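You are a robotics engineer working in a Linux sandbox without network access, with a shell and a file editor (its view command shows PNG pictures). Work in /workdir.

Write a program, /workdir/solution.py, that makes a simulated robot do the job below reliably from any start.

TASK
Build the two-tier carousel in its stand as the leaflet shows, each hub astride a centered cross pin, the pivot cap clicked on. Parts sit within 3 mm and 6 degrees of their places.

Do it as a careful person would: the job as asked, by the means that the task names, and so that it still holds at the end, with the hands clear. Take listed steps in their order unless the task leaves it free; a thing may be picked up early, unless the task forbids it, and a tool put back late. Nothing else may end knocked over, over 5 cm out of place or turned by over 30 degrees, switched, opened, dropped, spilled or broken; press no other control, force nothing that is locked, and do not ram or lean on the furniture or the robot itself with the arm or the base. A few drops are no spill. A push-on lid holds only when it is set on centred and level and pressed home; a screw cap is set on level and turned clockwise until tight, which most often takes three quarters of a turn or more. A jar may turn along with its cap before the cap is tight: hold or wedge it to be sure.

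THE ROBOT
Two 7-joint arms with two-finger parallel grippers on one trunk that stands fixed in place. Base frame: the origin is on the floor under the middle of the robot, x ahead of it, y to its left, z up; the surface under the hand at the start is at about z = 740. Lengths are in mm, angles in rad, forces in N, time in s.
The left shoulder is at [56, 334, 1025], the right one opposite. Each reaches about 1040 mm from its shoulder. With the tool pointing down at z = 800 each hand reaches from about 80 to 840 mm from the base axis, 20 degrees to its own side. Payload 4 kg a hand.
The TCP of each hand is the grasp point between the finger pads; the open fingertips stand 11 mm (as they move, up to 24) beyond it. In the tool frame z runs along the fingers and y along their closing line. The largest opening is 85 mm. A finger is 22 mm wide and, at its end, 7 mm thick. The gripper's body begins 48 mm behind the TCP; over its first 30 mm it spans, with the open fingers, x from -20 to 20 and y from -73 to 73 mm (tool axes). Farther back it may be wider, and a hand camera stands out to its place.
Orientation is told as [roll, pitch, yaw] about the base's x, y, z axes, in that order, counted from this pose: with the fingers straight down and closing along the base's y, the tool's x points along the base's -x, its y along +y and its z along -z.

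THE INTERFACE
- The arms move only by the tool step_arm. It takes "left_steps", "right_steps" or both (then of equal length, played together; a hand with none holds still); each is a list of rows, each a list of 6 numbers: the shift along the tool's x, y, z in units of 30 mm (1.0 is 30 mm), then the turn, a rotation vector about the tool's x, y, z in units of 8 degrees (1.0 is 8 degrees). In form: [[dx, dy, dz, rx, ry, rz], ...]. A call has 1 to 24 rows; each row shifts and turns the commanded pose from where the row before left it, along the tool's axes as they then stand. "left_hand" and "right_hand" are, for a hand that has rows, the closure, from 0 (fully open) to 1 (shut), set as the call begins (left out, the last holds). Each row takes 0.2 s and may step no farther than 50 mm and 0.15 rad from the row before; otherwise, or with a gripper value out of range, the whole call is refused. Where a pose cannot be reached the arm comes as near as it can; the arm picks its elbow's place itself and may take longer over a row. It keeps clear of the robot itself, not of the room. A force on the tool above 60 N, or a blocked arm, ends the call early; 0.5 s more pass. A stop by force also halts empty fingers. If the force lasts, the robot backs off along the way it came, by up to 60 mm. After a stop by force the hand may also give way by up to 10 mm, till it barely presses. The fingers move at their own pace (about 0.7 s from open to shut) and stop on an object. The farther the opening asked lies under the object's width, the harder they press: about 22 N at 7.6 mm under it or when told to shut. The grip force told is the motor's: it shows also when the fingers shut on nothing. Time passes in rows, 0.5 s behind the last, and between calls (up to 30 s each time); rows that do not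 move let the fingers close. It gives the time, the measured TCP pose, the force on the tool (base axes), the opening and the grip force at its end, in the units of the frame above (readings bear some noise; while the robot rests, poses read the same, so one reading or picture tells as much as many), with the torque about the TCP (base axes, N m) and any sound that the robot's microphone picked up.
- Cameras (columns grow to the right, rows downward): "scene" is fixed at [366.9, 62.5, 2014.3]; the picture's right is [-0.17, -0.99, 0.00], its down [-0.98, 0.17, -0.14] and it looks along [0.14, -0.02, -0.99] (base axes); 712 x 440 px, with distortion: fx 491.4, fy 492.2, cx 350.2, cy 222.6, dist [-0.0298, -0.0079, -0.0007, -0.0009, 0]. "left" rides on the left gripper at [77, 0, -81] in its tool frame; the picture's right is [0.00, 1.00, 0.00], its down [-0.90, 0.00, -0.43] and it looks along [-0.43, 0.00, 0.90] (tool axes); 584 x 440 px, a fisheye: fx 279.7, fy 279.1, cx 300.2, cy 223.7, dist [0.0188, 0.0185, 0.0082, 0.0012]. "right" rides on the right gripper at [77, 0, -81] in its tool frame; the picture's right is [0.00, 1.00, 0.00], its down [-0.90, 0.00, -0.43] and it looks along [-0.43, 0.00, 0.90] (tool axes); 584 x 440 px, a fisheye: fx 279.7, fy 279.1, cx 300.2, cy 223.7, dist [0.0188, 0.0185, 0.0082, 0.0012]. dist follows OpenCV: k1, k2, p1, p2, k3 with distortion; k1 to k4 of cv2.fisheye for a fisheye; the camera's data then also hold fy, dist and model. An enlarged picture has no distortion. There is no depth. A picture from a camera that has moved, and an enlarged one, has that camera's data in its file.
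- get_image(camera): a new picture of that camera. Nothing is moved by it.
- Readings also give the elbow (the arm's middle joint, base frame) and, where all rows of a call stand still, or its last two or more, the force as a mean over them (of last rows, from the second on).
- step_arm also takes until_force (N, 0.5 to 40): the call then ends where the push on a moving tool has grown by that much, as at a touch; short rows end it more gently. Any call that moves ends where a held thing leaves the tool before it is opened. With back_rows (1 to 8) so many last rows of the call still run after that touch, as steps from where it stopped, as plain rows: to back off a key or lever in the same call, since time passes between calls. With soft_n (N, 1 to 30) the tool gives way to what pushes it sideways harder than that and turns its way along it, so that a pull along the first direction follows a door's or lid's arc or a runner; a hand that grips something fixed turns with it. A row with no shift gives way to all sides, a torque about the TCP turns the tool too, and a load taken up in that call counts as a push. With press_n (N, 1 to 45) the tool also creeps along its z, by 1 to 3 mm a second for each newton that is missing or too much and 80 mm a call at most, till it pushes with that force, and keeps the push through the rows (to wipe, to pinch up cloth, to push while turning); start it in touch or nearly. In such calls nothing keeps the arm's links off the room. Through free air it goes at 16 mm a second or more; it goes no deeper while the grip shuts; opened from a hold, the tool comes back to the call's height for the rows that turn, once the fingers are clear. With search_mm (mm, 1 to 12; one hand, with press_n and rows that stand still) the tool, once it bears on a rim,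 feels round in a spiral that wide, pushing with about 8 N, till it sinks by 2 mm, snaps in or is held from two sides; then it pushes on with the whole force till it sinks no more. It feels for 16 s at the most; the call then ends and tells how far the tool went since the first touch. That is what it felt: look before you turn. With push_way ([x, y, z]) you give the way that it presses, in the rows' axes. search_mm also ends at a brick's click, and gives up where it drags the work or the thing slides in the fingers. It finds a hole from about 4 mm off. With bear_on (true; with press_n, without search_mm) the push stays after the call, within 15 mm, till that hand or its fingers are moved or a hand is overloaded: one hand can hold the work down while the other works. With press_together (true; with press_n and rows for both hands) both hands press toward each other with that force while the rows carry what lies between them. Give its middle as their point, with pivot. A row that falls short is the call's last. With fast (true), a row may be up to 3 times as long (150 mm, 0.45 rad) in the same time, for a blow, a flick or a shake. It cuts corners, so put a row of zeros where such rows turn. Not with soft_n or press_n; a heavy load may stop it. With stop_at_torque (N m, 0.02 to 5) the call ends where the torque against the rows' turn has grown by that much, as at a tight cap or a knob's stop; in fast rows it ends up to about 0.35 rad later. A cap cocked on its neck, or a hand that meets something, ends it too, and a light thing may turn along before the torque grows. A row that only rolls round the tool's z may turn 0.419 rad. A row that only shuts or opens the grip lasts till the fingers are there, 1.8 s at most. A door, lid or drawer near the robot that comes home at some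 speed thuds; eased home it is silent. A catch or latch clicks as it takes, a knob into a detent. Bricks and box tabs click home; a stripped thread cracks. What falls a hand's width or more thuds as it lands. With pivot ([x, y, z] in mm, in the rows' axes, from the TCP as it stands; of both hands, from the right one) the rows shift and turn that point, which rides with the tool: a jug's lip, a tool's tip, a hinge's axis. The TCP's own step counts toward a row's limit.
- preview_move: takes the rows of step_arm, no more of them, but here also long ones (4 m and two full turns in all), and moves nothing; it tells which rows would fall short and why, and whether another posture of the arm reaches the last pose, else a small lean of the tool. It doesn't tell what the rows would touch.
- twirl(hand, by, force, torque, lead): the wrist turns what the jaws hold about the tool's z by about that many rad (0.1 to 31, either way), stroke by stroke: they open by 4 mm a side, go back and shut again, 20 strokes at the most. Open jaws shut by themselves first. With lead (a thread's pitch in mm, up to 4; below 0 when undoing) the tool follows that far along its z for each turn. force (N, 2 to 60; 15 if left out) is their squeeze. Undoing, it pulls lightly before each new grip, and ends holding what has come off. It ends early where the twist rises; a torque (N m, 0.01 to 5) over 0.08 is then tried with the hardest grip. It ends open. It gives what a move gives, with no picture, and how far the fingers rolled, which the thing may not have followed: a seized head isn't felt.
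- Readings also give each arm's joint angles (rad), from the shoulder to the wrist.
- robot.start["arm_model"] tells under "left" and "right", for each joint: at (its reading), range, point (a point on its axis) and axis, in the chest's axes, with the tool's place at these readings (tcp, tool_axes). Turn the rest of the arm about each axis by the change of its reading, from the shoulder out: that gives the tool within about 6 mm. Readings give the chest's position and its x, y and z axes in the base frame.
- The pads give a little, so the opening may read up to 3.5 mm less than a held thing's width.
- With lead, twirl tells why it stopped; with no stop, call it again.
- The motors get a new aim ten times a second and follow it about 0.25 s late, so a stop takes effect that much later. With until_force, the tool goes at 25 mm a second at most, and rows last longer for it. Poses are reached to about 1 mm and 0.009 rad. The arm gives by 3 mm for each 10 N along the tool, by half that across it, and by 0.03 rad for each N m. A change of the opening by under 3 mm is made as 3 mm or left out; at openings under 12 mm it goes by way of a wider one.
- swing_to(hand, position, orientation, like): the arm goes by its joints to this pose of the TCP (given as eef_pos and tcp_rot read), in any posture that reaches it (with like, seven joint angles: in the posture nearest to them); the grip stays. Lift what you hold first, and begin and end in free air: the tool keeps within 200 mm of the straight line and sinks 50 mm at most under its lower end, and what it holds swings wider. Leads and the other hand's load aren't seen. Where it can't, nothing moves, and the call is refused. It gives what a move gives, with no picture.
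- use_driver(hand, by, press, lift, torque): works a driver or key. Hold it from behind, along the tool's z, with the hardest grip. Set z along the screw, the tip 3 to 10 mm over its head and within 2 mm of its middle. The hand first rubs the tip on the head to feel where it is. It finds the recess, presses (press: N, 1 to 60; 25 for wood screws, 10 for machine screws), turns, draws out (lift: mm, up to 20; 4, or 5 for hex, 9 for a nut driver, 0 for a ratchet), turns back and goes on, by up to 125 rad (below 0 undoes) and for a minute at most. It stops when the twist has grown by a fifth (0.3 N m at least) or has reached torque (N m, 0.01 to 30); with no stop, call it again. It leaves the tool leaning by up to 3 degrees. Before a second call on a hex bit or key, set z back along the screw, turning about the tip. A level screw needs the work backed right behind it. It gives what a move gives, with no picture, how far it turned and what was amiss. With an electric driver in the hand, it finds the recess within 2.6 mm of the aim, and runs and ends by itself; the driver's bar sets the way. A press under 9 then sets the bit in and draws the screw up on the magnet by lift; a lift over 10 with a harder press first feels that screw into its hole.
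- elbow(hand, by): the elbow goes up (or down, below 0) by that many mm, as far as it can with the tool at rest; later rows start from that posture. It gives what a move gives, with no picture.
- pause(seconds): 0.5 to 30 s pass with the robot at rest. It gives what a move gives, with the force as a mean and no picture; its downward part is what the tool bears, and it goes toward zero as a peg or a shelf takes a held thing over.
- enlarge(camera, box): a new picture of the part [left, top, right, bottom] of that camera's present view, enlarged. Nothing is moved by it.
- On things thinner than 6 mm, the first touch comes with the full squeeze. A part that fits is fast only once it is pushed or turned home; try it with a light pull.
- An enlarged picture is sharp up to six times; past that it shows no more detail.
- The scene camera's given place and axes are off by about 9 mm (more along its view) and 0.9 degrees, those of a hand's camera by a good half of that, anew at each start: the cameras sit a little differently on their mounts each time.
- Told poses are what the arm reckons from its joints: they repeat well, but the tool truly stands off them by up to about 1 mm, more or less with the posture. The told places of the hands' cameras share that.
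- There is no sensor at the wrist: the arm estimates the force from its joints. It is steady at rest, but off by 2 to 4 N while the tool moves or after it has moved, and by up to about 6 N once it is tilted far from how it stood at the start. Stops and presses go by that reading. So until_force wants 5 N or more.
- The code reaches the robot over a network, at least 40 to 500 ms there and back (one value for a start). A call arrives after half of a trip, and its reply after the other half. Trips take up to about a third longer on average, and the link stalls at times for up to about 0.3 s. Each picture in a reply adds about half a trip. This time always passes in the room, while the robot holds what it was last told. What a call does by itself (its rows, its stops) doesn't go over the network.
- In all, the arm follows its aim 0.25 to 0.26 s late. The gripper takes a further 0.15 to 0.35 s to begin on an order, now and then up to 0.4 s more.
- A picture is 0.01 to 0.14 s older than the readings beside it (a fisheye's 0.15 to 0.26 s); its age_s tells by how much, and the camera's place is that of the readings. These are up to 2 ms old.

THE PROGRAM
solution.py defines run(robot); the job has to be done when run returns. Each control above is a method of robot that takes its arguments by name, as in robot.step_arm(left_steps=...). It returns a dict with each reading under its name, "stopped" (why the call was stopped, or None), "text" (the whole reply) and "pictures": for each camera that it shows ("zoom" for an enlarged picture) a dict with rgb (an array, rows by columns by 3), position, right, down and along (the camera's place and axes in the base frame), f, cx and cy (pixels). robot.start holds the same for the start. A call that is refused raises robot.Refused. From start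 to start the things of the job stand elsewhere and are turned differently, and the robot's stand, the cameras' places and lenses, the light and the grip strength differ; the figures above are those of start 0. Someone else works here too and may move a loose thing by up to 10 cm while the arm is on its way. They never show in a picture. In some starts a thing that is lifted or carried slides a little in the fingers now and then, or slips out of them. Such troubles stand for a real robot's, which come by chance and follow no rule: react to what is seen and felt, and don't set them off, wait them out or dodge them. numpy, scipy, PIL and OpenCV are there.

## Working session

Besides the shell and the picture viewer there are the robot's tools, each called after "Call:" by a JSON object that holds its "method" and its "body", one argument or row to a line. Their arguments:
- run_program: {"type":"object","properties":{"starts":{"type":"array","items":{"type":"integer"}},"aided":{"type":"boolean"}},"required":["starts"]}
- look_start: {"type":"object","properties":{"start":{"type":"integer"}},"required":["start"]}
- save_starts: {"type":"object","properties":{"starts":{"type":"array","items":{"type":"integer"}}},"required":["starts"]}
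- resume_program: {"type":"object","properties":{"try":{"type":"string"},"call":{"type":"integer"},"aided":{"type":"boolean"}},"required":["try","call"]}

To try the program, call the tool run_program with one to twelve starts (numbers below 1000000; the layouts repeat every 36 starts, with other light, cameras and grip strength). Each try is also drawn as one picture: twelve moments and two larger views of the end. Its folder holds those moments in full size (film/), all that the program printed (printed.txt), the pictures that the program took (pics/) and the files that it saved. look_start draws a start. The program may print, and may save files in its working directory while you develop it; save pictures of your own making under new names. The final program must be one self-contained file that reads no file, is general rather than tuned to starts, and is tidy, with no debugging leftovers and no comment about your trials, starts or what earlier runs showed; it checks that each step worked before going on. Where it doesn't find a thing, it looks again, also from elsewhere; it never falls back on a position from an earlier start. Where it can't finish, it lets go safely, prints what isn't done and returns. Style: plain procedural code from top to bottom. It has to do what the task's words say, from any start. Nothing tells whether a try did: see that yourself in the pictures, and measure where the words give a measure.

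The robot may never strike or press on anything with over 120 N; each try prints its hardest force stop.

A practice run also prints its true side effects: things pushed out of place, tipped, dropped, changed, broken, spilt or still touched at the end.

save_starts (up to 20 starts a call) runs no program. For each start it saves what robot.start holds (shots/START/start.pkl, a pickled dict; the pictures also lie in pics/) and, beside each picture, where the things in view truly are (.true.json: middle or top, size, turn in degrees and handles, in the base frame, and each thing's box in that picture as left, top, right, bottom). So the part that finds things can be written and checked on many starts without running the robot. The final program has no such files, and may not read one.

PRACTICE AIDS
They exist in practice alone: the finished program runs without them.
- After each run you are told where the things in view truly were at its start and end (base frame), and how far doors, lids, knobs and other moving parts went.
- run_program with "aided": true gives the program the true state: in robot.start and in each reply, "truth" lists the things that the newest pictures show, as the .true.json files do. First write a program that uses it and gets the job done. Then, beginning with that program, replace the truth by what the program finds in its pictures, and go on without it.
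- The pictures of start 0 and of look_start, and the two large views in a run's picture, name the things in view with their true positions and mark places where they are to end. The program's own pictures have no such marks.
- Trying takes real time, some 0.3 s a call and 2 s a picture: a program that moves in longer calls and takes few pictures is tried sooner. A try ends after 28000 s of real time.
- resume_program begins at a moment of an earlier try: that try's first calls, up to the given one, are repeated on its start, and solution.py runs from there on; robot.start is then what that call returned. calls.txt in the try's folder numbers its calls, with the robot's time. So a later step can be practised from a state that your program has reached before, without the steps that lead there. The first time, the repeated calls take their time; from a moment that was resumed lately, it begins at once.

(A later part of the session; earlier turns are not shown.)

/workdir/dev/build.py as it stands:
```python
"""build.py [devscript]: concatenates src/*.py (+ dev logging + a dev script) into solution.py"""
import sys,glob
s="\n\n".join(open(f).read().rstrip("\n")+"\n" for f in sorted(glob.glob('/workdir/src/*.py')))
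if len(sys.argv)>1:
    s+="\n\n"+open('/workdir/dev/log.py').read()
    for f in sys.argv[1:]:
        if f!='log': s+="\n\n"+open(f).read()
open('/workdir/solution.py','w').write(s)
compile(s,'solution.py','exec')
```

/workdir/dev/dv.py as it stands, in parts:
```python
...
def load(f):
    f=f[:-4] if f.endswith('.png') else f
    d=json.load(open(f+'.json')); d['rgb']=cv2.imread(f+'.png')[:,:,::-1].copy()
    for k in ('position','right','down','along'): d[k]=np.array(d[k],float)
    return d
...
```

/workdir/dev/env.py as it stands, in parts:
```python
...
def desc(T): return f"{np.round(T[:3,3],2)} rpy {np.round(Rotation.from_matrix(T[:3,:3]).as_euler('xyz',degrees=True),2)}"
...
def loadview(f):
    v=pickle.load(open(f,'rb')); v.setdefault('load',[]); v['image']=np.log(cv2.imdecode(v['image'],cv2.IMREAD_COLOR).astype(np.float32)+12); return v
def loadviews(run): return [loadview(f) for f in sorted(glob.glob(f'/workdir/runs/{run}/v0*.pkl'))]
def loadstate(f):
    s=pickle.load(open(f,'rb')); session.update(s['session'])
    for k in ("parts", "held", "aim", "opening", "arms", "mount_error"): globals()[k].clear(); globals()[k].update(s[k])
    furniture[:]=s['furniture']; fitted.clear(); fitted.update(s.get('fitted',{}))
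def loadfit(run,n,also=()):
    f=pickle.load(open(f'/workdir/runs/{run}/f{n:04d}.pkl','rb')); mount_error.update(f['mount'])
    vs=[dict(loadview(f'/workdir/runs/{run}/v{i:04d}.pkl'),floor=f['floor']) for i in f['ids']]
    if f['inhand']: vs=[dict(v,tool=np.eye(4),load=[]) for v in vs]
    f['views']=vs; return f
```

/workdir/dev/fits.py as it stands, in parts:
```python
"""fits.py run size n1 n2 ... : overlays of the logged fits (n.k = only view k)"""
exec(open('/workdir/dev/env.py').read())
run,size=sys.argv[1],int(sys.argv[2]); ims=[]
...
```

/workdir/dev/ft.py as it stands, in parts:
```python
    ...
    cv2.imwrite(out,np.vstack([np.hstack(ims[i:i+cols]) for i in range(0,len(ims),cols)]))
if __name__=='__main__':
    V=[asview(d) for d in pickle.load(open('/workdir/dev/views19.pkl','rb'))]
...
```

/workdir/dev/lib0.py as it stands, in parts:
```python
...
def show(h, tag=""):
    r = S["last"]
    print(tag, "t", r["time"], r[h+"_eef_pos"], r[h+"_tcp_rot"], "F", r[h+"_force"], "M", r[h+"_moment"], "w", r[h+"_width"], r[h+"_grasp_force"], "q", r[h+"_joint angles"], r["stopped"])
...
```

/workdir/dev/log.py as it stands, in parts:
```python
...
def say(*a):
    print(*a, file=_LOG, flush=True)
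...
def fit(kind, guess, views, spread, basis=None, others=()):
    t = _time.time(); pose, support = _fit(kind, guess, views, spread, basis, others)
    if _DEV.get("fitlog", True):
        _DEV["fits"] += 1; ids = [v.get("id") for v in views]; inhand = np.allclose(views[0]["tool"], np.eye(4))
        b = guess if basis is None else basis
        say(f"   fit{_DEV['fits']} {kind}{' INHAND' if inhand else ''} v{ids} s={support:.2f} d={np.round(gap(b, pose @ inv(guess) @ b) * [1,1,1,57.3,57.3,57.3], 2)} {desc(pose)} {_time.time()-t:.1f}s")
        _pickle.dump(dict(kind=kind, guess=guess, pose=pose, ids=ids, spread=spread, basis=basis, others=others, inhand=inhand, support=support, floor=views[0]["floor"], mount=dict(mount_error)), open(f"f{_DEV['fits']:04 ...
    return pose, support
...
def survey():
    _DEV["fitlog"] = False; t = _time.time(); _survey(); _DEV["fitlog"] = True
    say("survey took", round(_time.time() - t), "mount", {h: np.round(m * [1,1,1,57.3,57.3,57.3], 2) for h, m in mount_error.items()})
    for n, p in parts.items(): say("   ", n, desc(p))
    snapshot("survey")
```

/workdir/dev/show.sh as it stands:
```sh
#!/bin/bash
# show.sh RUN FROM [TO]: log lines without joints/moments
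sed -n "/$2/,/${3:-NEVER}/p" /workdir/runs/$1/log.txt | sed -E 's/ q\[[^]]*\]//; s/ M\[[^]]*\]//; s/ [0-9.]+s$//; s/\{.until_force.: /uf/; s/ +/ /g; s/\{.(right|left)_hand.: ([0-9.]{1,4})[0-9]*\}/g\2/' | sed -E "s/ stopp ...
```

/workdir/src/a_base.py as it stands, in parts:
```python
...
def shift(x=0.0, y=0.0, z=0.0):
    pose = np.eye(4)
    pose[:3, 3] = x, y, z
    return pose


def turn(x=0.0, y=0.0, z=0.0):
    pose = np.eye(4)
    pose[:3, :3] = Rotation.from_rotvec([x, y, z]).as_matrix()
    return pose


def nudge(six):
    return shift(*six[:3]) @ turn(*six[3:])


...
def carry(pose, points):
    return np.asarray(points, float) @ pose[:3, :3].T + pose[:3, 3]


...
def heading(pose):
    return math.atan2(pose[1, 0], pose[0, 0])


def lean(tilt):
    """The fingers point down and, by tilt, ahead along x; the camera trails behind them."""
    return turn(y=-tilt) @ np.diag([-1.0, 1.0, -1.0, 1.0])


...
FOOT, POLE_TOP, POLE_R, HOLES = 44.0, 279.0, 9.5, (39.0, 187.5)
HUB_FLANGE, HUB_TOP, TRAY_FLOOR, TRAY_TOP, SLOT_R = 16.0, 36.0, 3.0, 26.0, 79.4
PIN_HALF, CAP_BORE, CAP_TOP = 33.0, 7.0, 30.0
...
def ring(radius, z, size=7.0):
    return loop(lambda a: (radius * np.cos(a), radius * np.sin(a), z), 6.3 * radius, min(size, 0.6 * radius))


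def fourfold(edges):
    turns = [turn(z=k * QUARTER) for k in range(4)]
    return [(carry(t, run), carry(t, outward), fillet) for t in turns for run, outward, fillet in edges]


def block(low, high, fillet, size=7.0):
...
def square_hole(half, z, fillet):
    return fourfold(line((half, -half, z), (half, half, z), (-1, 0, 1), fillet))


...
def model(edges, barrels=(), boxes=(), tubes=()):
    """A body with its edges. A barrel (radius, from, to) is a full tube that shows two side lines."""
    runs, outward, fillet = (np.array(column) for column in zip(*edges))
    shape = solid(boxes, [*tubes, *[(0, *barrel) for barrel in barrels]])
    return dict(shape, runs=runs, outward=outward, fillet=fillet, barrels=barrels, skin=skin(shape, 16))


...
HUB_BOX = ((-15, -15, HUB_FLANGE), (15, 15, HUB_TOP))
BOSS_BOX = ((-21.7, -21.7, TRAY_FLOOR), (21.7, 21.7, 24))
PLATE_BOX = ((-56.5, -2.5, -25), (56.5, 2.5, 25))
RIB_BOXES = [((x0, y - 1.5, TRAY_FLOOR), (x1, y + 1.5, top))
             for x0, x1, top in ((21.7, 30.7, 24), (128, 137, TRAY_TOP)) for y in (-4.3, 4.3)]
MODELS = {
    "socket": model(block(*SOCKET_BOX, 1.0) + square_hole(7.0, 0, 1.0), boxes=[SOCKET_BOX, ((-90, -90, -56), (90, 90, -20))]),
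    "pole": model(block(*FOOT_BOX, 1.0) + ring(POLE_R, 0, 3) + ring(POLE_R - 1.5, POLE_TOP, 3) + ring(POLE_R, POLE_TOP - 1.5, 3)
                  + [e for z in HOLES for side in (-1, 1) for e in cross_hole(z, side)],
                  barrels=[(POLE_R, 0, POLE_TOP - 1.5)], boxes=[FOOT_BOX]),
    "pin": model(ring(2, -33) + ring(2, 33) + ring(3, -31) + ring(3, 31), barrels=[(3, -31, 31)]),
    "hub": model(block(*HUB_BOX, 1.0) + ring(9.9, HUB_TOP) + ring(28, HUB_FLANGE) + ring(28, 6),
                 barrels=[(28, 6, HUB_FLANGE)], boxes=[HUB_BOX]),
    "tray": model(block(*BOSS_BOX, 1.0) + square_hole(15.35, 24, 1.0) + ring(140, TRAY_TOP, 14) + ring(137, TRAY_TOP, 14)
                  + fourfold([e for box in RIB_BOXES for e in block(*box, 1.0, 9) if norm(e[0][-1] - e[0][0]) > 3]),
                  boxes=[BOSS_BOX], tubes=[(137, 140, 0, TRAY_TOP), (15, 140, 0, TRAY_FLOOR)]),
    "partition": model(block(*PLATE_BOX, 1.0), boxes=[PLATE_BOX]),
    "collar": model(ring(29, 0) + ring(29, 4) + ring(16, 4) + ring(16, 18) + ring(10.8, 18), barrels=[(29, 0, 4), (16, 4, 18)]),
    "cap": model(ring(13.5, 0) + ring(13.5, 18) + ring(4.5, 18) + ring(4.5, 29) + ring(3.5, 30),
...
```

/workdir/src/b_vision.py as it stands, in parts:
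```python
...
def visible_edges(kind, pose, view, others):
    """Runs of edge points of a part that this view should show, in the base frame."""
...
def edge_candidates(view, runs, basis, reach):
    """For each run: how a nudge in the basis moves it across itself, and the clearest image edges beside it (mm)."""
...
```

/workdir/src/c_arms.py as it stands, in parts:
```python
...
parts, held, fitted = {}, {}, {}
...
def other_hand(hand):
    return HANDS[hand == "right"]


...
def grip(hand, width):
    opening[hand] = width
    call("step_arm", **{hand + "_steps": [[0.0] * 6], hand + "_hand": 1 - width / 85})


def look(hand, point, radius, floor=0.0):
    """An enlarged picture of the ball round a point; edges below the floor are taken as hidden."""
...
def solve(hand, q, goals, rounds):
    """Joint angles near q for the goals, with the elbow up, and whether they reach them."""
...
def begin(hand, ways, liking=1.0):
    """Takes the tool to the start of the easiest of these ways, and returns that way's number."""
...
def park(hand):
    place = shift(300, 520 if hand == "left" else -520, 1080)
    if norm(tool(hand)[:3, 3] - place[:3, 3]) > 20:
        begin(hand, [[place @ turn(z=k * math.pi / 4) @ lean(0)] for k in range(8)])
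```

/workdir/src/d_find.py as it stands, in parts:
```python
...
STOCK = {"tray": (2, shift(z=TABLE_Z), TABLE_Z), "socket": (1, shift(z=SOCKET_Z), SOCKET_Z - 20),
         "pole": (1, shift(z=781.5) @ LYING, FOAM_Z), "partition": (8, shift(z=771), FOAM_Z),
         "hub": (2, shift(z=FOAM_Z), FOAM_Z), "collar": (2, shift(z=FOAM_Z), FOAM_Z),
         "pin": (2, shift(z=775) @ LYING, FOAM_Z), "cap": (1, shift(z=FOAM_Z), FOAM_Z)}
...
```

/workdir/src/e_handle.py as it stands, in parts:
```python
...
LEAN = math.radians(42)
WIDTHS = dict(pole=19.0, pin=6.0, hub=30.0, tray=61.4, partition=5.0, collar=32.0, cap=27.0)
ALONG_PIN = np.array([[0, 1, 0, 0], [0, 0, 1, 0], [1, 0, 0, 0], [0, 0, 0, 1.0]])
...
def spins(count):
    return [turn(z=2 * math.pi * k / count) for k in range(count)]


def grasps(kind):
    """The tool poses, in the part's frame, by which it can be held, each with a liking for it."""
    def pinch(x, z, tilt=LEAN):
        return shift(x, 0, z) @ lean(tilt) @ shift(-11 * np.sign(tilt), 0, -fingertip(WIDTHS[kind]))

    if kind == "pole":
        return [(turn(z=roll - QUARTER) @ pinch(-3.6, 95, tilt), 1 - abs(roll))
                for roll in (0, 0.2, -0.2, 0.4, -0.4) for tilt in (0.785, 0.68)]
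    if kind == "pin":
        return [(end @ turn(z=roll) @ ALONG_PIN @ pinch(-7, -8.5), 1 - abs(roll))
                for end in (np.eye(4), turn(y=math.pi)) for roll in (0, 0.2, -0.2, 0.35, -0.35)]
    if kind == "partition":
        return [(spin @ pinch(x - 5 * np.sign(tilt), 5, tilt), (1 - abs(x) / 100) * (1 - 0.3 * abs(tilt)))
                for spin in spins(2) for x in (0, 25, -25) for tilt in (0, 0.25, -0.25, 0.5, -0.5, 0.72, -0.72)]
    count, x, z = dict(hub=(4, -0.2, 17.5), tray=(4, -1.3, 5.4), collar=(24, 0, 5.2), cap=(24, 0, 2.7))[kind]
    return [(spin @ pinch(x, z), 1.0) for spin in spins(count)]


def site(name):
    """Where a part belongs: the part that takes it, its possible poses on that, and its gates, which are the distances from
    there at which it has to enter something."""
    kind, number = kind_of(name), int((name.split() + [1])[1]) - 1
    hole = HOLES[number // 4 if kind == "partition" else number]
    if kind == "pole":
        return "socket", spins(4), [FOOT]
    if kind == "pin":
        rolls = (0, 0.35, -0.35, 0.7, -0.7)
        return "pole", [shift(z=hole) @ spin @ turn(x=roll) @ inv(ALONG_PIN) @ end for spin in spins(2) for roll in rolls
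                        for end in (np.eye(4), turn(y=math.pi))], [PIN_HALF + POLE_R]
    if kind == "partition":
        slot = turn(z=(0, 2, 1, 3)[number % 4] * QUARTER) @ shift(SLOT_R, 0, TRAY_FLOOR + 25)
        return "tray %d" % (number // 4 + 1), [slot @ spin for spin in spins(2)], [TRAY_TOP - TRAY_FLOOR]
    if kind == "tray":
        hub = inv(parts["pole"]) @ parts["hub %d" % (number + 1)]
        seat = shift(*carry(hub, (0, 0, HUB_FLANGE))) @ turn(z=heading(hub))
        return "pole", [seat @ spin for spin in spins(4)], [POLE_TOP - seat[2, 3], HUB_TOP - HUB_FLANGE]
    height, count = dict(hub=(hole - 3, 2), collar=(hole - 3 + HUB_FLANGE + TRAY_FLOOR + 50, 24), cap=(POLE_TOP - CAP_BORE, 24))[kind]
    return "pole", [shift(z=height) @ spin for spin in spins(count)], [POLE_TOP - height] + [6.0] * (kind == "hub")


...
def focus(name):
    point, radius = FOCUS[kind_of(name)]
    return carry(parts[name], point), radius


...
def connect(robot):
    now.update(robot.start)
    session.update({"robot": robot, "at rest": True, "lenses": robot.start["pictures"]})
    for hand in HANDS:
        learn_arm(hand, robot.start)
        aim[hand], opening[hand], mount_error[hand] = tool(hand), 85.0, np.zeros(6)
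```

View /workdir/dev/m.png

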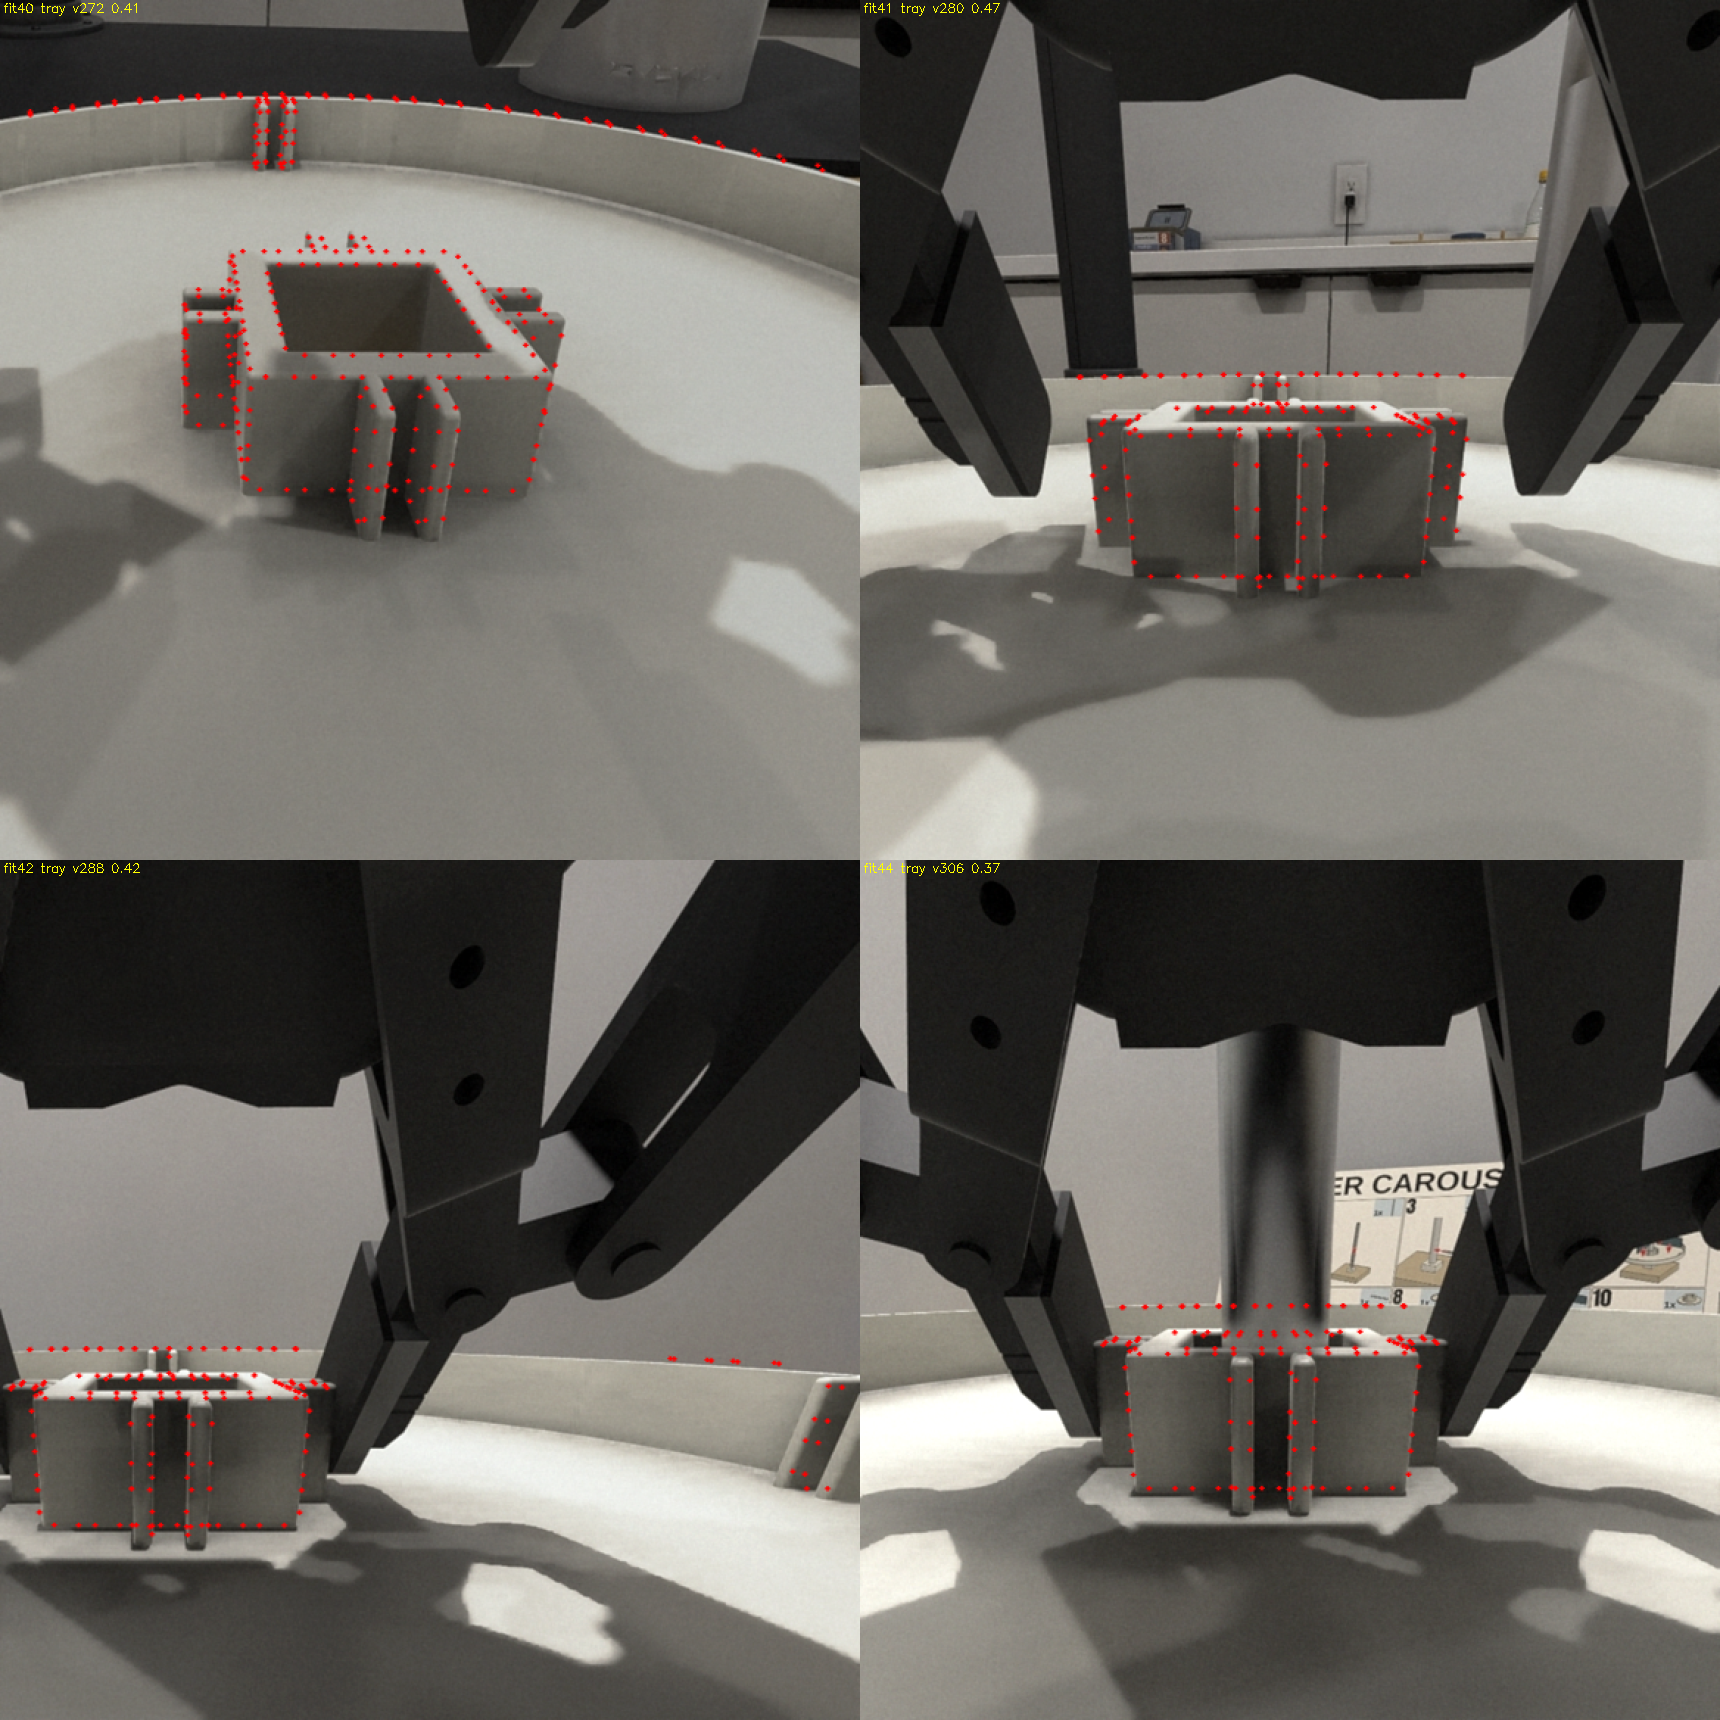

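```bash
cd /workdir && cat dev/dims.py; python3 - <<'EOF'
import pickle
for f in ('views19','views19b'):
    v=pickle.load(open(f'/workdir/dev/{f}.pkl','rb')); print(type(v),len(v)); 
    x=v if isinstance(v,dict) else v[0]
    print(list(x.keys())[:60] if isinstance(x,dict) else type(x))
EOF
```

```text
exec(open('/workdir/dev/ft.py').read().split("if __name__")[0])
from scipy.optimize import minimize
V=[asview(d) for d in pickle.load(open('/workdir/dev/views19.pkl','rb'))]
r=math.radians
lying=lambda x,y,z,a: shift(x,y,z)@turn(z=r(a))@turn(x=QUARTER)
def tune(kind,make,p0,T,vs,sp,names):
    p=np.array(p0,float)
    def sc(p):
        MODELS[kind]=make(*p); return fit(kind,T,vs,sp)
    T,s=sc(p)
    for st in (0.8,0.4,0.2,0.1):
        for i in range(len(p)):
            for sgn in (1,-1):
                while True:
                    q=p.copy(); q[i]+=sgn*st
                    P,t=sc(q)
                    if t>s+0.002: p,s,T=q,t,P
                    else: break
        print(kind,dict(zip(names,p.round(2))),round(s,3),desc(T),flush=True)
    MODELS[kind]=make(*p)
    return [overlay(kind,T,v,size=400) for v in vs]
ims=[]
ims+=tune('collar',lambda R,h,r1,H,b:model(ring(R,0)+ring(R,h)+ring(r1,h)+ring(r1,H)+ring(b,H),barrels=[(R,0,h),(r1,h,H)]),[29,4,15,18,10],shift(596,-285,760),[V[i] for i in (23,27,31,35)],[2,2,.3,.004,.004,.001],'R h r H b'.split())
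ims+=tune('cap',lambda R,h,r1,H:model(ring(R,0)+ring(R,h)+ring(r1,h)+ring(r1,H-1.2)+ring(r1-1,H),barrels=[(R,0,h),(r1,h,H-1.2)]),[13,19,4.5,31],shift(683,-377,760),[V[i] for i in (24,28,32,36)],[2,2,.3,.004,.004,.001],'R h r H'.split())
ims+=tune('hub',lambda R,h0,h1,a,H,b:model(block((-a,-a,h1),(a,a,H),1.0)+ring(b,H)+ring(R,h1)+ring(R,h0),barrels=[(R,h0,h1)],boxes=[((-a,-a,h1),(a,a,H))]),[28,6,16,15,36,9.9],shift(587,-64,760),[V[i] for i in (10,13,16,19)],[2,2,.2,.004,.004,.05],'R h0 h1 a H b'.split())
sheet(ims,4)
<class 'list'> 52
['position', 'right', 'down', 'along', 'f', 'cx', 'cy', 'age_s', 'rgb', 'tag', 'hand', 'eef']
<class 'list'> 44
['position', 'right', 'down', 'along', 'f', 'cx', 'cy', 'age_s', 'rgb', 'tag', 'hand', 'eef', 'eef0', 'q']
```

```bash
cd /workdir && cat > dev/r_dims.py <<'EOF'
def run(robot):
    connect(robot)
    survey()
    out = []
    for hand, names in (("right", ["tray 2", "hub 2", "collar 2", "cap"]), ("left", ["tray 1", "socket", "partition 1"])):
        park(other_hand(hand)); grip(hand, 85)
        for name in names:
            point, radius = focus(name)
            n = 0
            for az, tilt, up in [(0.3, 0.73, 50), (1.9, 0.73, 50), (3.5, 0.73, 50), (5.1, 0.73, 50), (0.8, 0.0, 60), (3.9, 0.0, 60), (2.5, 0.35, 55), (5.6, 0.35, 55)]:
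                if n >= (6 if name.startswith("tray") else 4): break
                try:
                    begin(hand, [[shift(*point) @ shift(z=up + 20) @ turn(z=az) @ lean(tilt)]])
                except (Trouble, robot.Refused) as e:
                    say("skip", name, az, e); continue
                n += 1
                v = look(hand, point, radius); out.append((name, v["id"]))
                if name.startswith("tray"):
                    v = look(hand, point, 200); out.append((name, v["id"]))
    _pickle.dump(out, open("dims.pkl", "wb"))
EOF
python3 dev/build.py dev/r_dims.py
```

```text
(no output)
```

Call:
{"method": "run_program", "body": {
  "starts": [8,11,19]
}}

```text
start 8: the program ran to its end; ended at 419 s after 204 calls; force stops 0; side effects: none; picture: runs/013_start8/film.png
truly, at the start (base frame, mm): carousel stand middle [333.0, -160.0, 768.0], turned 5.0 degrees; carousel pole middle [657.0, -441.0, 781.0], turned -2.0 degrees; cross pin middle [541.0, -615.0, 775.0], turned -92.0 degrees; tray hub middle [576.0, -321.0, 778.0], turned -92.0 degrees; carousel tray middle [342.0, 200.0, 753.0], turned -170.0 degrees; tray partition middle [621.0, 286.0, 771.0], turned -2.0 degrees; tray partition middle [620.0, 250.0, 771.0], turned -2.0 degrees; tray partition middle [619.0, 214.0, 771.0], turned -2.0 degrees; tray partition middle [617.0, 178.0, 771.0], turned -2.0 degrees; retaining collar middle [571.0, -468.0, 769.0], turned -92.0 degrees; cross pin middle [581.0, -616.0, 775.0], turned -92.0 degrees; tray hub middle [573.0, -394.0, 778.0], turned -92.0 degrees; carousel tray middle [354.0, -420.0, 753.0], turned 87.0 degrees; tray partition middle [616.0, 142.0, 771.0], turned -2.0 degrees; tray partition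 middle [615.0, 106.0, 771.0], turned -2.0 degrees; tray partition middle [614.0, 70.0, 771.0], turned -2.0 degrees
truly, at the end (base frame, mm): carousel stand middle [333.0, -160.0, 768.0], turned 5.0 degrees; carousel pole middle [657.0, -441.0, 781.0], turned -2.0 degrees; cross pin middle [541.0, -615.0, 775.0], turned -92.0 degrees; tray hub middle [576.0, -321.0, 778.0], turned -92.0 degrees; carousel tray middle [342.0, 200.0, 753.0], turned -170.0 degrees; tray partition middle [621.0, 286.0, 771.0], turned -2.0 degrees; tray partition middle [620.0, 250.0, 771.0], turned -2.0 degrees; tray partition middle [619.0, 214.0, 771.0], turned -2.0 degrees; tray partition middle [617.0, 178.0, 771.0], turned -2.0 degrees; retaining collar middle [571.0, -468.0, 769.0], turned -92.0 degrees; cross pin middle [581.0, -616.0, 775.0], turned -92.0 degrees; tray hub middle [573.0, -394.0, 778.0], turned -92.0 degrees; carousel tray middle [354.0, -420.0, 753.0], turned 87.0 degrees; tray partition middle [616.0, 142.0, 771.0], turned -2.0 degrees; tray partition middle [615.0, 106.0, 771.0], turned -2.0 degrees; tray partition middle [614.0, 70.0, 771.0], turned -2.0 degrees

start 11: the program ran to its end; ended at 445 s after 205 calls; force stops 0; side effects: none; picture: runs/013_start11/film.png
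truly, at the start (base frame, mm): carousel stand middle [477.0, -11.0, 768.0], turned -19.0 degrees; carousel pole middle [788.0, -320.0, 781.0], turned -2.0 degrees; cross pin middle [673.0, -494.0, 775.0], turned -92.0 degrees; tray hub middle [706.0, -200.0, 778.0], turned -92.0 degrees; carousel tray middle [415.0, 324.0, 753.0], turned -160.0 degrees; tray partition middle [747.0, 383.0, 771.0], turned -7.0 degrees; tray partition middle [742.0, 348.0, 771.0], turned -7.0 degrees; tray partition middle [737.0, 312.0, 771.0], turned -7.0 degrees; tray partition middle [733.0, 276.0, 771.0], turned -7.0 degrees; retaining collar middle [702.0, -347.0, 769.0], turned -92.0 degrees; cross pin middle [713.0, -495.0, 775.0], turned -92.0 degrees; tray hub middle [704.0, -273.0, 778.0], turned -92.0 degrees; carousel tray middle [444.0, -404.0, 753.0], turned -159.0 degrees; tray partition middle [728.0, 240.0, 771.0], turned -7.0 degrees; tray partition middle [724.0, 205.0, 771.0], turned -7.0 degrees; tray partition middle [719.0, 169.0, 771.0], turned -7.0 degrees
truly, at the end (base frame, mm): carousel stand middle [477.0, -11.0, 768.0], turned -19.0 degrees; carousel pole middle [788.0, -320.0, 781.0], turned -2.0 degrees; cross pin middle [673.0, -494.0, 775.0], turned -92.0 degrees; tray hub middle [706.0, -200.0, 778.0], turned -92.0 degrees; carousel tray middle [415.0, 324.0, 753.0], turned -160.0 degrees; tray partition middle [747.0, 383.0, 771.0], turned -7.0 degrees; tray partition middle [742.0, 348.0, 771.0], turned -7.0 degrees; tray partition middle [737.0, 312.0, 771.0], turned -7.0 degrees; tray partition middle [733.0, 276.0, 771.0], turned -7.0 degrees; retaining collar middle [702.0, -347.0, 769.0], turned -92.0 degrees; cross pin middle [713.0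, -495.0, 775.0], turned -92.0 degrees; tray hub middle [704.0, -273.0, 778.0], turned -92.0 degrees; carousel tray middle [444.0, -404.0, 753.0], turned -159.0 degrees; tray partition middle [728.0, 240.0, 771.0], turned -7.0 degrees; tray partition middle [724.0, 205.0, 771.0], turned -7.0 degrees; tray partition middle [719.0, 169.0, 771.0], turned -7.0 degrees

start 19: the program ran to its end; ended at 420 s after 213 calls; force stops 0; side effects: none; picture: runs/013_start19/film.png
truly, at the start (base frame, mm): carousel stand middle [366.0, 7.0, 768.0], turned -10.0 degrees; carousel pole middle [676.0, -178.0, 781.0], turned 3.0 degrees; cross pin middle [576.0, -361.0, 775.0], turned -87.0 degrees; tray hub middle [585.0, -66.0, 778.0], turned -87.0 degrees; carousel tray middle [345.0, 350.0, 753.0], turned -176.0 degrees; tray partition middle [615.0, 486.0, 771.0], turned 0.0 degrees; tray partition middle [615.0, 450.0, 771.0], turned 0.0 degrees; tray partition middle [615.0, 414.0, 771.0], turned 0.0 degrees; tray partition middle [615.0, 378.0, 771.0], turned 0.0 degrees; retaining collar middle [593.0, -212.0, 769.0], turned -87.0 degrees; cross pin middle [616.0, -359.0, 775.0], turned -87.0 degrees; tray hub middle [589.0, -138.0, 778.0], turned -87.0 degrees; carousel tray middle [361.0, -378.0, 753.0], turned 170.0 degrees; tray partition middle [615.0, 342.0, 771.0], turned 0.0 degrees; tray partition middle [615.0, 306.0, 771.0], turned 0.0 degrees; tray partition middle [615.0, 270.0, 771.0], turned 0.0 degrees
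truly, at the end (base frame, mm): carousel stand middle [366.0, 7.0, 768.0], turned -10.0 degrees; carousel pole middle [676.0, -178.0, 781.0], turned 3.0 degrees; cross pin middle [576.0, -361.0, 775.0], turned -87.0 degrees; tray hub middle [585.0, -66.0, 778.0], turned -87.0 degrees; carousel tray middle [345.0, 350.0, 753.0], turned -176.0 degrees; tray partition middle [615.0, 486.0, 771.0], turned 0.0 degrees; tray partition middle [615.0, 450.0, 771.0], turned 0.0 degrees; tray partition middle [615.0, 414.0, 771.0], turned 0.0 degrees; tray partition middle [615.0, 378.0, 771.0], turned 0.0 degrees; retaining collar middle [593.0, -212.0, 769.0], turned -87.0 degrees; cross pin middle [616.0, -359.0, 775.0], turned -87.0 degrees; tray hub middle [619.0, -145.0, 778.0], turned -87.0 degrees; carousel tray middle [361.0, -378.0, 753.0], turned 170.0 degrees; tray partition middle [615.0, 342.0, 771.0], turned 0.0 degrees; tray partition middle [615.0, 306.0, 771.0], turned 0.0 degrees; tray partition middle [615.0, 270.0, 771.0], turned 0.0 degrees
```

```bash
cd /workdir
cat > dev/dims2.py <<'EOF'
exec(open('/workdir/dev/env.py').read())
def tray(a,H,h,F,rib,ry,rt,rH,Ri,Ro,RH,rr,rrH):
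    boss=((-a,-a,F),(a,a,H)); ribs=[((x0,y-rt,F),(x1,y+rt,top)) for x0,x1,top in ((a,rib,rH),(rr,Ri,rrH)) for y in (-ry,ry)]
    return model(block(*boss,1.0)+square_hole(h,H,1.0)+ring(Ro,RH,14)+ring(Ri,RH,14)+fourfold([e for box in ribs for e in block(*box,1.0,9) if norm(e[0][-1]-e[0][0])>3]),boxes=[boss],tubes=[(Ri,Ro,0,RH),(15,Ro,0,F)])
def hub(a,H,b,R,h0,h1):
    box=((-a,-a,h1),(a,a,H)); return model(block(*box,1.0)+ring(b,H)+ring(R,h1)+ring(R,h0),barrels=[(R,h0,h1)],boxes=[box])
def collar(R,h,r1,H,b): return model(ring(R,0)+ring(R,h)+ring(r1,h)+ring(r1,H)+ring(b,H),barrels=[(R,0,h),(r1,h,H)])
def cap(R,h,r1,H): return model(ring(R,0)+ring(R,h)+ring(r1,h)+ring(r1,H-1)+ring(r1-1,H),barrels=[(R,0,h),(r1,h,H-1)])
def socket(a,H,h):
    box=((-a,-a,-H),(a,a,0)); return model(block(*box,1.0)+square_hole(h,0,1.0),boxes=[box,((-90,-90,-56),(90,90,-H))])
def partition(L,T,H):
    box=((-L,-T,-25),(L,T,H)); return model(block(*box,1.0),boxes=[box])
P=dict(tray=[21.7,24,15.35,3,30.7,4.3,1.5,24,137,140,26,128,26],hub=[15,36,9.9,28,6,16],collar=[29,4,16,18,10.8],cap=[13.5,18,4.5,30],socket=[20,20,7],partition=[56.5,2.5,25])
import inspect
def solve_dims(kind,run,name):
    loadstate(f'/workdir/runs/{run}/s_survey.pkl'); make=globals()[kind]; p=np.array(P[kind],float)
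    vs=[dict(loadview(f'/workdir/runs/{run}/v{i:04d}.pkl'),floor=STOCK[kind][2]-0.5) for n,i in pickle.load(open(f'/workdir/runs/{run}/dims.pkl','rb')) if n==name]
    MODELS[kind]=make(*p); T=parts[name].copy(); T,s=fit(kind,T,vs,[1,1,0.5,0.002,0.002,0.02])
    if s<0.3: return None
    z0=STOCK[kind][1][2,3]; T=shift(T[0,3],T[1,3],z0)@turn(z=heading(T))
    for tol in (0.8,0.6,0.45,0.35,0.3,0.3):
        MODELS[kind]=M=make(*p); rows=[]; base=M['runs'][:,3]
        D=[]
        for i in range(len(p)):
            q=p.copy(); q[i]+=1e-4; r=make(*q)['runs'][:,3]
            if r.shape!=base.shape: q[i]-=2e-4; r=2*base-make(*q)['runs'][:,3]
            D.append((r-base)/1e-4)
        D=np.array(D); tree=cKDTree(carry(T,base)); A=[]
        for k,v in enumerate(vs):
            runs=visible_edges(kind,T,v,())
            J,pl,st=edge_candidates(v,runs,T,2.5); idx=tree.query(runs[:,3])[1]
            Jd=np.einsum('na,pna->np',J[:,:3],D[:,idx])
            m=st*np.exp(-0.5*(pl/tol)**2); w=m.max(1); t=pl[np.arange(len(pl)),m.argmax(1)]
            Jv=np.zeros((len(J),3*len(vs))); Jv[:,3*k:3*k+3]=J[:,:3]
            A.append((np.c_[Jd,J,Jv],w,t))
        J,w,t=(np.concatenate(c) for c in zip(*A)); w=w/0.3**2
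        prior=1/np.r_[np.full(len(p),1.0),1,1,0.3,.002,.002,.02,np.full(3*len(vs),0.25)]**2
        x=np.linalg.solve(J.T*w@J+np.diag(prior),J.T@(w*t)); p+=x[:len(p)]; T=T@nudge(x[len(p):len(p)+6])
    print(run,name,'s %.2f -> %.2f'%(s,(w*0.09).mean()),p,'z %.2f'%(T[2,3]-z0)); return p
if __name__=='__main__':
  for kind,names in dict(tray=['tray 1','tray 2'],hub=['hub 2'],collar=['collar 2'],cap=['cap'],socket=['socket'],partition=['partition 1']).items():
    r=[solve_dims(kind,f'013_start{n}',name) for n in (8,11,19) for name in names]; r=[x for x in r if x is not None]
    print(kind,dict(zip(inspect.signature(globals()[kind]).parameters,np.median(r,0).round(2).tolist())))
EOF
python3 dev/dims2.py
```

```text
013_start8 tray 1 s 0.31 -> 0.55 [ 21.97  25.78  15.06   3.35  30.78   4.27   1.64  25.67 136.57 140.48  25.8  127.79  25.14] z 0.25
013_start8 tray 2 s 0.34 -> 0.52 [ 21.97  25.84  15.01   3.52  30.89   4.25   1.66  25.77 136.57 140.63  25.84 127.73  25.66] z 0.33
013_start11 tray 1 s 0.32 -> 0.49 [ 22.08  26.09  14.98   3.77  30.69   4.2    1.77  24.13 136.14 141.14  26.02 127.95  25.45] z 0.22
013_start11 tray 2 s 0.35 -> 0.55 [ 22.06  26.01  15.06   3.87  30.86   4.26   1.64  24.17 136.57 140.01  26.13 127.77  25.75] z 0.26
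013_start19 tray 1 s 0.31 -> 0.49 [ 22.11  25.59  15.08   3.07  31.     4.28   1.71  25.56 137.15 141.14  25.76 128.61  25.32] z 0.21
013_start19 tray 2 s 0.34 -> 0.52 [ 22.03  25.6   15.12   3.02  30.88   4.28   1.66  25.57 136.98 140.97  25.51 128.3   25.32] z 0.18
tray {'a': 22.05, 'H': 25.81, 'h': 15.06, 'F': 3.44, 'rib': 30.87, 'ry': 4.26, 'rt': 1.66, 'rH': 25.56, 'Ri': 136.57, 'Ro': 140.8, 'RH': 25.82, 'rr': 127.87, 'rrH': 25.39}
013_start8 hub 2 s 0.52 -> 0.59 [15.05 35.81  9.73 27.99  6.31 16.41] z 0.05Traceback (most recent call last):
  File "/workdir/dev/dims2.py", line 42, in <module>
    r=[solve_dims(kind,f'013_start{n}',name) for n in (8,11,19) for name in names]; r=[x for x in r if x is not None]
       ~~~~~~~~~~^^^^^^^^^^^^^^^^^^^^^^^^^^^
  File "/workdir/dev/dims2.py", line 26, in solve_dims
    if r.shape!=base.shape: q[i]-=2e-4; r=2*base-make(*q)['runs'][:,3]
                                          ~~~~~~^~~~~~~~~~~~~~~~~~~~~~
ValueError: operands could not be broadcast together with shapes (105,3) (104,3) 
```

```bash
cd /workdir && python3 - <<'EOF'
p='dev/dims2.py'; s=open(p).read()
s=s.replace("p=np.array(P[kind],float)","p=np.array(P[kind],float)*1.0013+0.0007*np.arange(len(P[kind]))")
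s=s.replace("tray=[21.7,24,15.35,3,30.7,4.3,1.5,24,137,140,26,128,26]","tray=[22,26,15.2,3.6,31,4.3,1.6,26,137,141,26,128,26]")
s=s.replace("""if r.shape!=base.shape: q[i]-=2e-4; r=2*base-make(*q)['runs'][:,3]""","""if r.shape!=base.shape:
                q[i]-=2e-4; r=make(*q)['runs'][:,3]; r=2*base-r if r.shape==base.shape else base""")
open(p,'w').write(s)
EOF
python3 dev/dims2.py
```

```text
013_start8 tray 1 s 0.47 -> 0.55 [ 21.97  26.08  15.06   3.65  30.78   4.26   1.64  25.98 136.61 140.61  26.05 127.79  25.44] z -0.05
013_start8 tray 2 s 0.44 -> 0.52 [ 21.97  26.14  15.02   3.82  30.89   4.25   1.66  26.11 136.63 140.84  26.07 127.73  25.96] z 0.03
013_start11 tray 1 s 0.42 -> 0.52 [ 22.08  26.28  14.98   3.95  30.72   4.19   1.76  26.21 136.33 141.55  26.07 127.91  25.66] z 0.04
013_start11 tray 2 s 0.48 -> 0.57 [ 22.06  26.21  15.06   4.06  30.85   4.25   1.64  26.12 136.6  140.1   26.27 127.75  25.95] z 0.08
013_start19 tray 1 s 0.44 -> 0.49 [ 22.11  25.88  15.08   3.39  31.     4.28   1.71  25.85 137.16 141.17  26.04 128.59  25.62] z -0.09
013_start19 tray 2 s 0.47 -> 0.52 [ 22.03  25.9   15.12   3.31  30.88   4.28   1.66  25.88 136.97 140.97  25.81 128.3   25.61] z -0.11
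tray {'a': 22.05, 'H': 26.11, 'h': 15.06, 'F': 3.73, 'rib': 30.87, 'ry': 4.26, 'rt': 1.66, 'rH': 26.05, 'Ri': 136.62, 'Ro': 140.9, 'RH': 26.06, 'rr': 127.85, 'rrH': 25.64}
013_start8 hub 2 s 0.51 -> 0.59 [15.05 35.82  9.72 27.99  6.3  16.42] z 0.04
013_start11 hub 2 s 0.52 -> 0.61 [15.04 35.97  9.73 27.95  6.54 16.61] z 0.09
hub {'a': 15.04, 'H': 35.89, 'b': 9.73, 'R': 27.97, 'h0': 6.42, 'h1': 16.51}
013_start8 collar 2 s 0.63 -> 0.65 [28.97  4.3  16.   18.36 10.34] z 0.21
013_start11 collar 2 s 0.57 -> 0.63 [28.97  3.97 15.97 17.83  9.76] z 0.71
013_start19 collar 2 s 0.58 -> 0.61 [29.07  3.92 16.02 17.95 10.45] z 0.09
collar {'R': 28.97, 'h': 3.97, 'r1': 16.0, 'H': 17.95, 'b': 10.34}
013_start8 cap s 0.56 -> 0.59 [13.48 18.1   4.5  30.07] z 0.59
013_start11 cap s 0.62 -> 0.64 [13.52 18.09  4.48 30.14] z 0.28
013_start19 cap s 0.52 -> 0.57 [13.53 18.12  4.46 30.12] z 0.28
cap {'R': 13.52, 'h': 18.1, 'r1': 4.48, 'H': 30.12}
013_start8 socket s 0.64 -> 0.71 [19.99 19.39  7.01] z -0.28
013_start11 socket s 0.58 -> 0.70 [20.15 18.89  6.78] z 0.11
013_start19 socket s 0.52 -> 0.68 [20.39 19.02  6.74] z -0.41
socket {'a': 20.15, 'H': 19.02, 'h': 6.78}
013_start8 partition 1 s 0.53 -> 0.61 [56.23  2.41 25.  ] z -0.00
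013_start11 partition 1 s 0.57 -> 0.63 [56.39  2.49 25.04] z 0.00
013_start19 partition 1 s 0.61 -> 0.65 [56.42  2.45 25.02] z -0.00
partition {'L': 56.39, 'T': 2.45, 'H': 25.02}
```

```bash
cd /workdir && python3 - <<'EOF'
p='src/a_base.py'; s=open(p).read()
s=s.replace("HUB_FLANGE, HUB_TOP, TRAY_FLOOR, TRAY_TOP, SLOT_R = 16.0, 36.0, 3.0, 26.0, 79.4","HUB_SLOT, HUB_FLANGE, HUB_TOP, TRAY_FLOOR, TRAY_TOP, SLOT_R = 6.4, 16.5, 36.0, 3.8, 26.0, 79.4")
s=s.replace("BOSS_BOX = ((-21.7, -21.7, TRAY_FLOOR), (21.7, 21.7, 24))","BOSS_BOX = ((-22, -22, TRAY_FLOOR), (22, 22, TRAY_TOP))")
s=s.replace("""RIB_BOXES = [((x0, y - 1.5, TRAY_FLOOR), (x1, y + 1.5, top))
             for x0, x1, top in ((21.7, 30.7, 24), (128, 137, TRAY_TOP)) for y in (-4.3, 4.3)]""","""RIB_BOXES = [((x, y - 1.65, TRAY_FLOOR), (x + 8.9, y + 1.65, TRAY_TOP)) for x in (22, 127.9) for y in (-4.27, 4.27)]""")
s=s.replace("ring(9.9, HUB_TOP) + ring(28, HUB_FLANGE) + ring(28, 6),\n                 barrels=[(28, 6, HUB_FLANGE)]","ring(9.75, HUB_TOP) + ring(28, HUB_FLANGE) + ring(28, HUB_SLOT),\n                 barrels=[(28, HUB_SLOT, HUB_FLANGE)]")
s=s.replace("square_hole(15.35, 24, 1.0) + ring(140, TRAY_TOP, 14) + ring(137, TRAY_TOP, 14)","square_hole(15.1, TRAY_TOP, 1.0) + ring(140.9, TRAY_TOP, 14) + ring(136.7, TRAY_TOP, 14)")
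s=s.replace("tubes=[(137, 140, 0, TRAY_TOP), (15, 140, 0, TRAY_FLOOR)]","tubes=[(136.7, 140.9, 0, TRAY_TOP), (15, 140, 0, TRAY_FLOOR)]")
s=s.replace("square_hole(7.0, 0, 1.0)","square_hole(6.85, 0, 1.0)").replace("ring(10.8, 18)","ring(10.3, 18)")
open(p,'w').write(s)
p='src/e_handle.py'; s=open(p).read()
s=s.replace("tray=61.4","tray=62.0").replace("hub=(4, -0.2, 17.5), tray=(4, -1.3, 5.4)","hub=(4, -0.2, 18.0), tray=(4, -1.3, 6.5)")
s=s.replace("""    height, count = dict(hub=(hole - 3, 2), collar=(hole - 3 + HUB_FLANGE + TRAY_FLOOR + 50, 24), cap=(POLE_TOP - CAP_BORE, 24))[kind]
    return "pole", [shift(z=height) @ spin for spin in spins(count)], [POLE_TOP - height] + [6.0] * (kind == "hub")""",
"""    hub = hole + 3 - HUB_SLOT
    height, count = dict(hub=(hub, 2), collar=(hub + HUB_FLANGE + TRAY_FLOOR + 50, 24), cap=(POLE_TOP - CAP_BORE, 24))[kind]
    return "pole", [shift(z=height) @ spin for spin in spins(count)], [POLE_TOP - height] + [HUB_SLOT] * (kind == "hub")""")
open(p,'w').write(s)
EOF
cat > /tmp/a.py <<'EOF'
exec(open('/workdir/dev/env.py').read())
for n in (40,41,42,43,44,46,48):
    f=loadfit('012_start8',n); g=f['guess'] if n<=42 else loadfit('012_start8',42)['guess']
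    p,s=fit('tray',g,f['views'],f['spread'],f['basis'],f['others']); print(n,'%.2f'%s,desc(p),'guess',desc(g))
# pole flip
loadstate('/workdir/runs/012_start0/s_survey.pkl'); V=loadviews('012_start0'); print([(v['id'],v['hand'][0]) for v in V])
ids=[v for v in V if v['f']<700]; print([(v['id'],round(v['f'])) for v in V])
EOF
python3 /tmp/a.py
```

```text
40 0.56 [342.36 200.21 739.66] rpy [  -0.07   -0.06 -169.59] guess [342.49 200.08 740.37] rpy [  -0.08   -0.09 -169.53]
41 0.54 [342.72 200.17 740.02] rpy [  -0.1    -0.03 -169.57] guess [342.6  200.28 741.44] rpy [  -0.06    0.23 -169.58]
42 0.52 [15.88  0.22 22.71] rpy [-179.71  -41.62  179.49] guess [14.57  0.   22.48] rpy [180. -42. 180.]
43 0.51 [15.72  0.02 22.9 ] rpy [ 179.97  -41.61 -179.96] guess [14.57  0.   22.48] rpy [180. -42. 180.]
44 0.40 [15.76 -0.02 23.08] rpy [ 179.86  -41.97 -179.98] guess [14.57  0.   22.48] rpy [180. -42. 180.]
46 0.52 [15.54  0.02 23.01] rpy [ 179.98  -42.15 -179.98] guess [14.57  0.   22.48] rpy [180. -42. 180.]
48 0.52 [15.66  0.01 22.94] rpy [ 179.94  -42.12 -179.98] guess [14.57  0.   22.48] rpy [180. -42. 180.]
[(4, 'l'), (7, 'l'), (10, 'l'), (14, 'l'), (17, 'l'), (20, 'l'), (23, 'l'), (26, 'l'), (29, 'l'), (32, 'l'), (35, 'l'), (38, 'l'), (41, 'l'), (45, 'r'), (48, 'r'), (51, 'r'), (54, 'r'), (58, 'r'), (61, 'r'), (64, 'r'), (67, 'r'), (70, 'r'), (73, 'r'), (76, 'r'), (79, 'r'), (82, 'r'), (85, 'r')]
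[(4, 334), (7, 334), (10, 334), (14, 599), (17, 596), (20, 600), (23, 530), (26, 530), (29, 465), (32, 551), (35, 602), (38, 494), (41, 334), (45, 334), (48, 334), (51, 334), (54, 334), (58, 596), (61, 596), (64, 596), (67, 530), (70, 530), (73, 464), (76, 551), (79, 606), (82, 492), (85, 334)]
```

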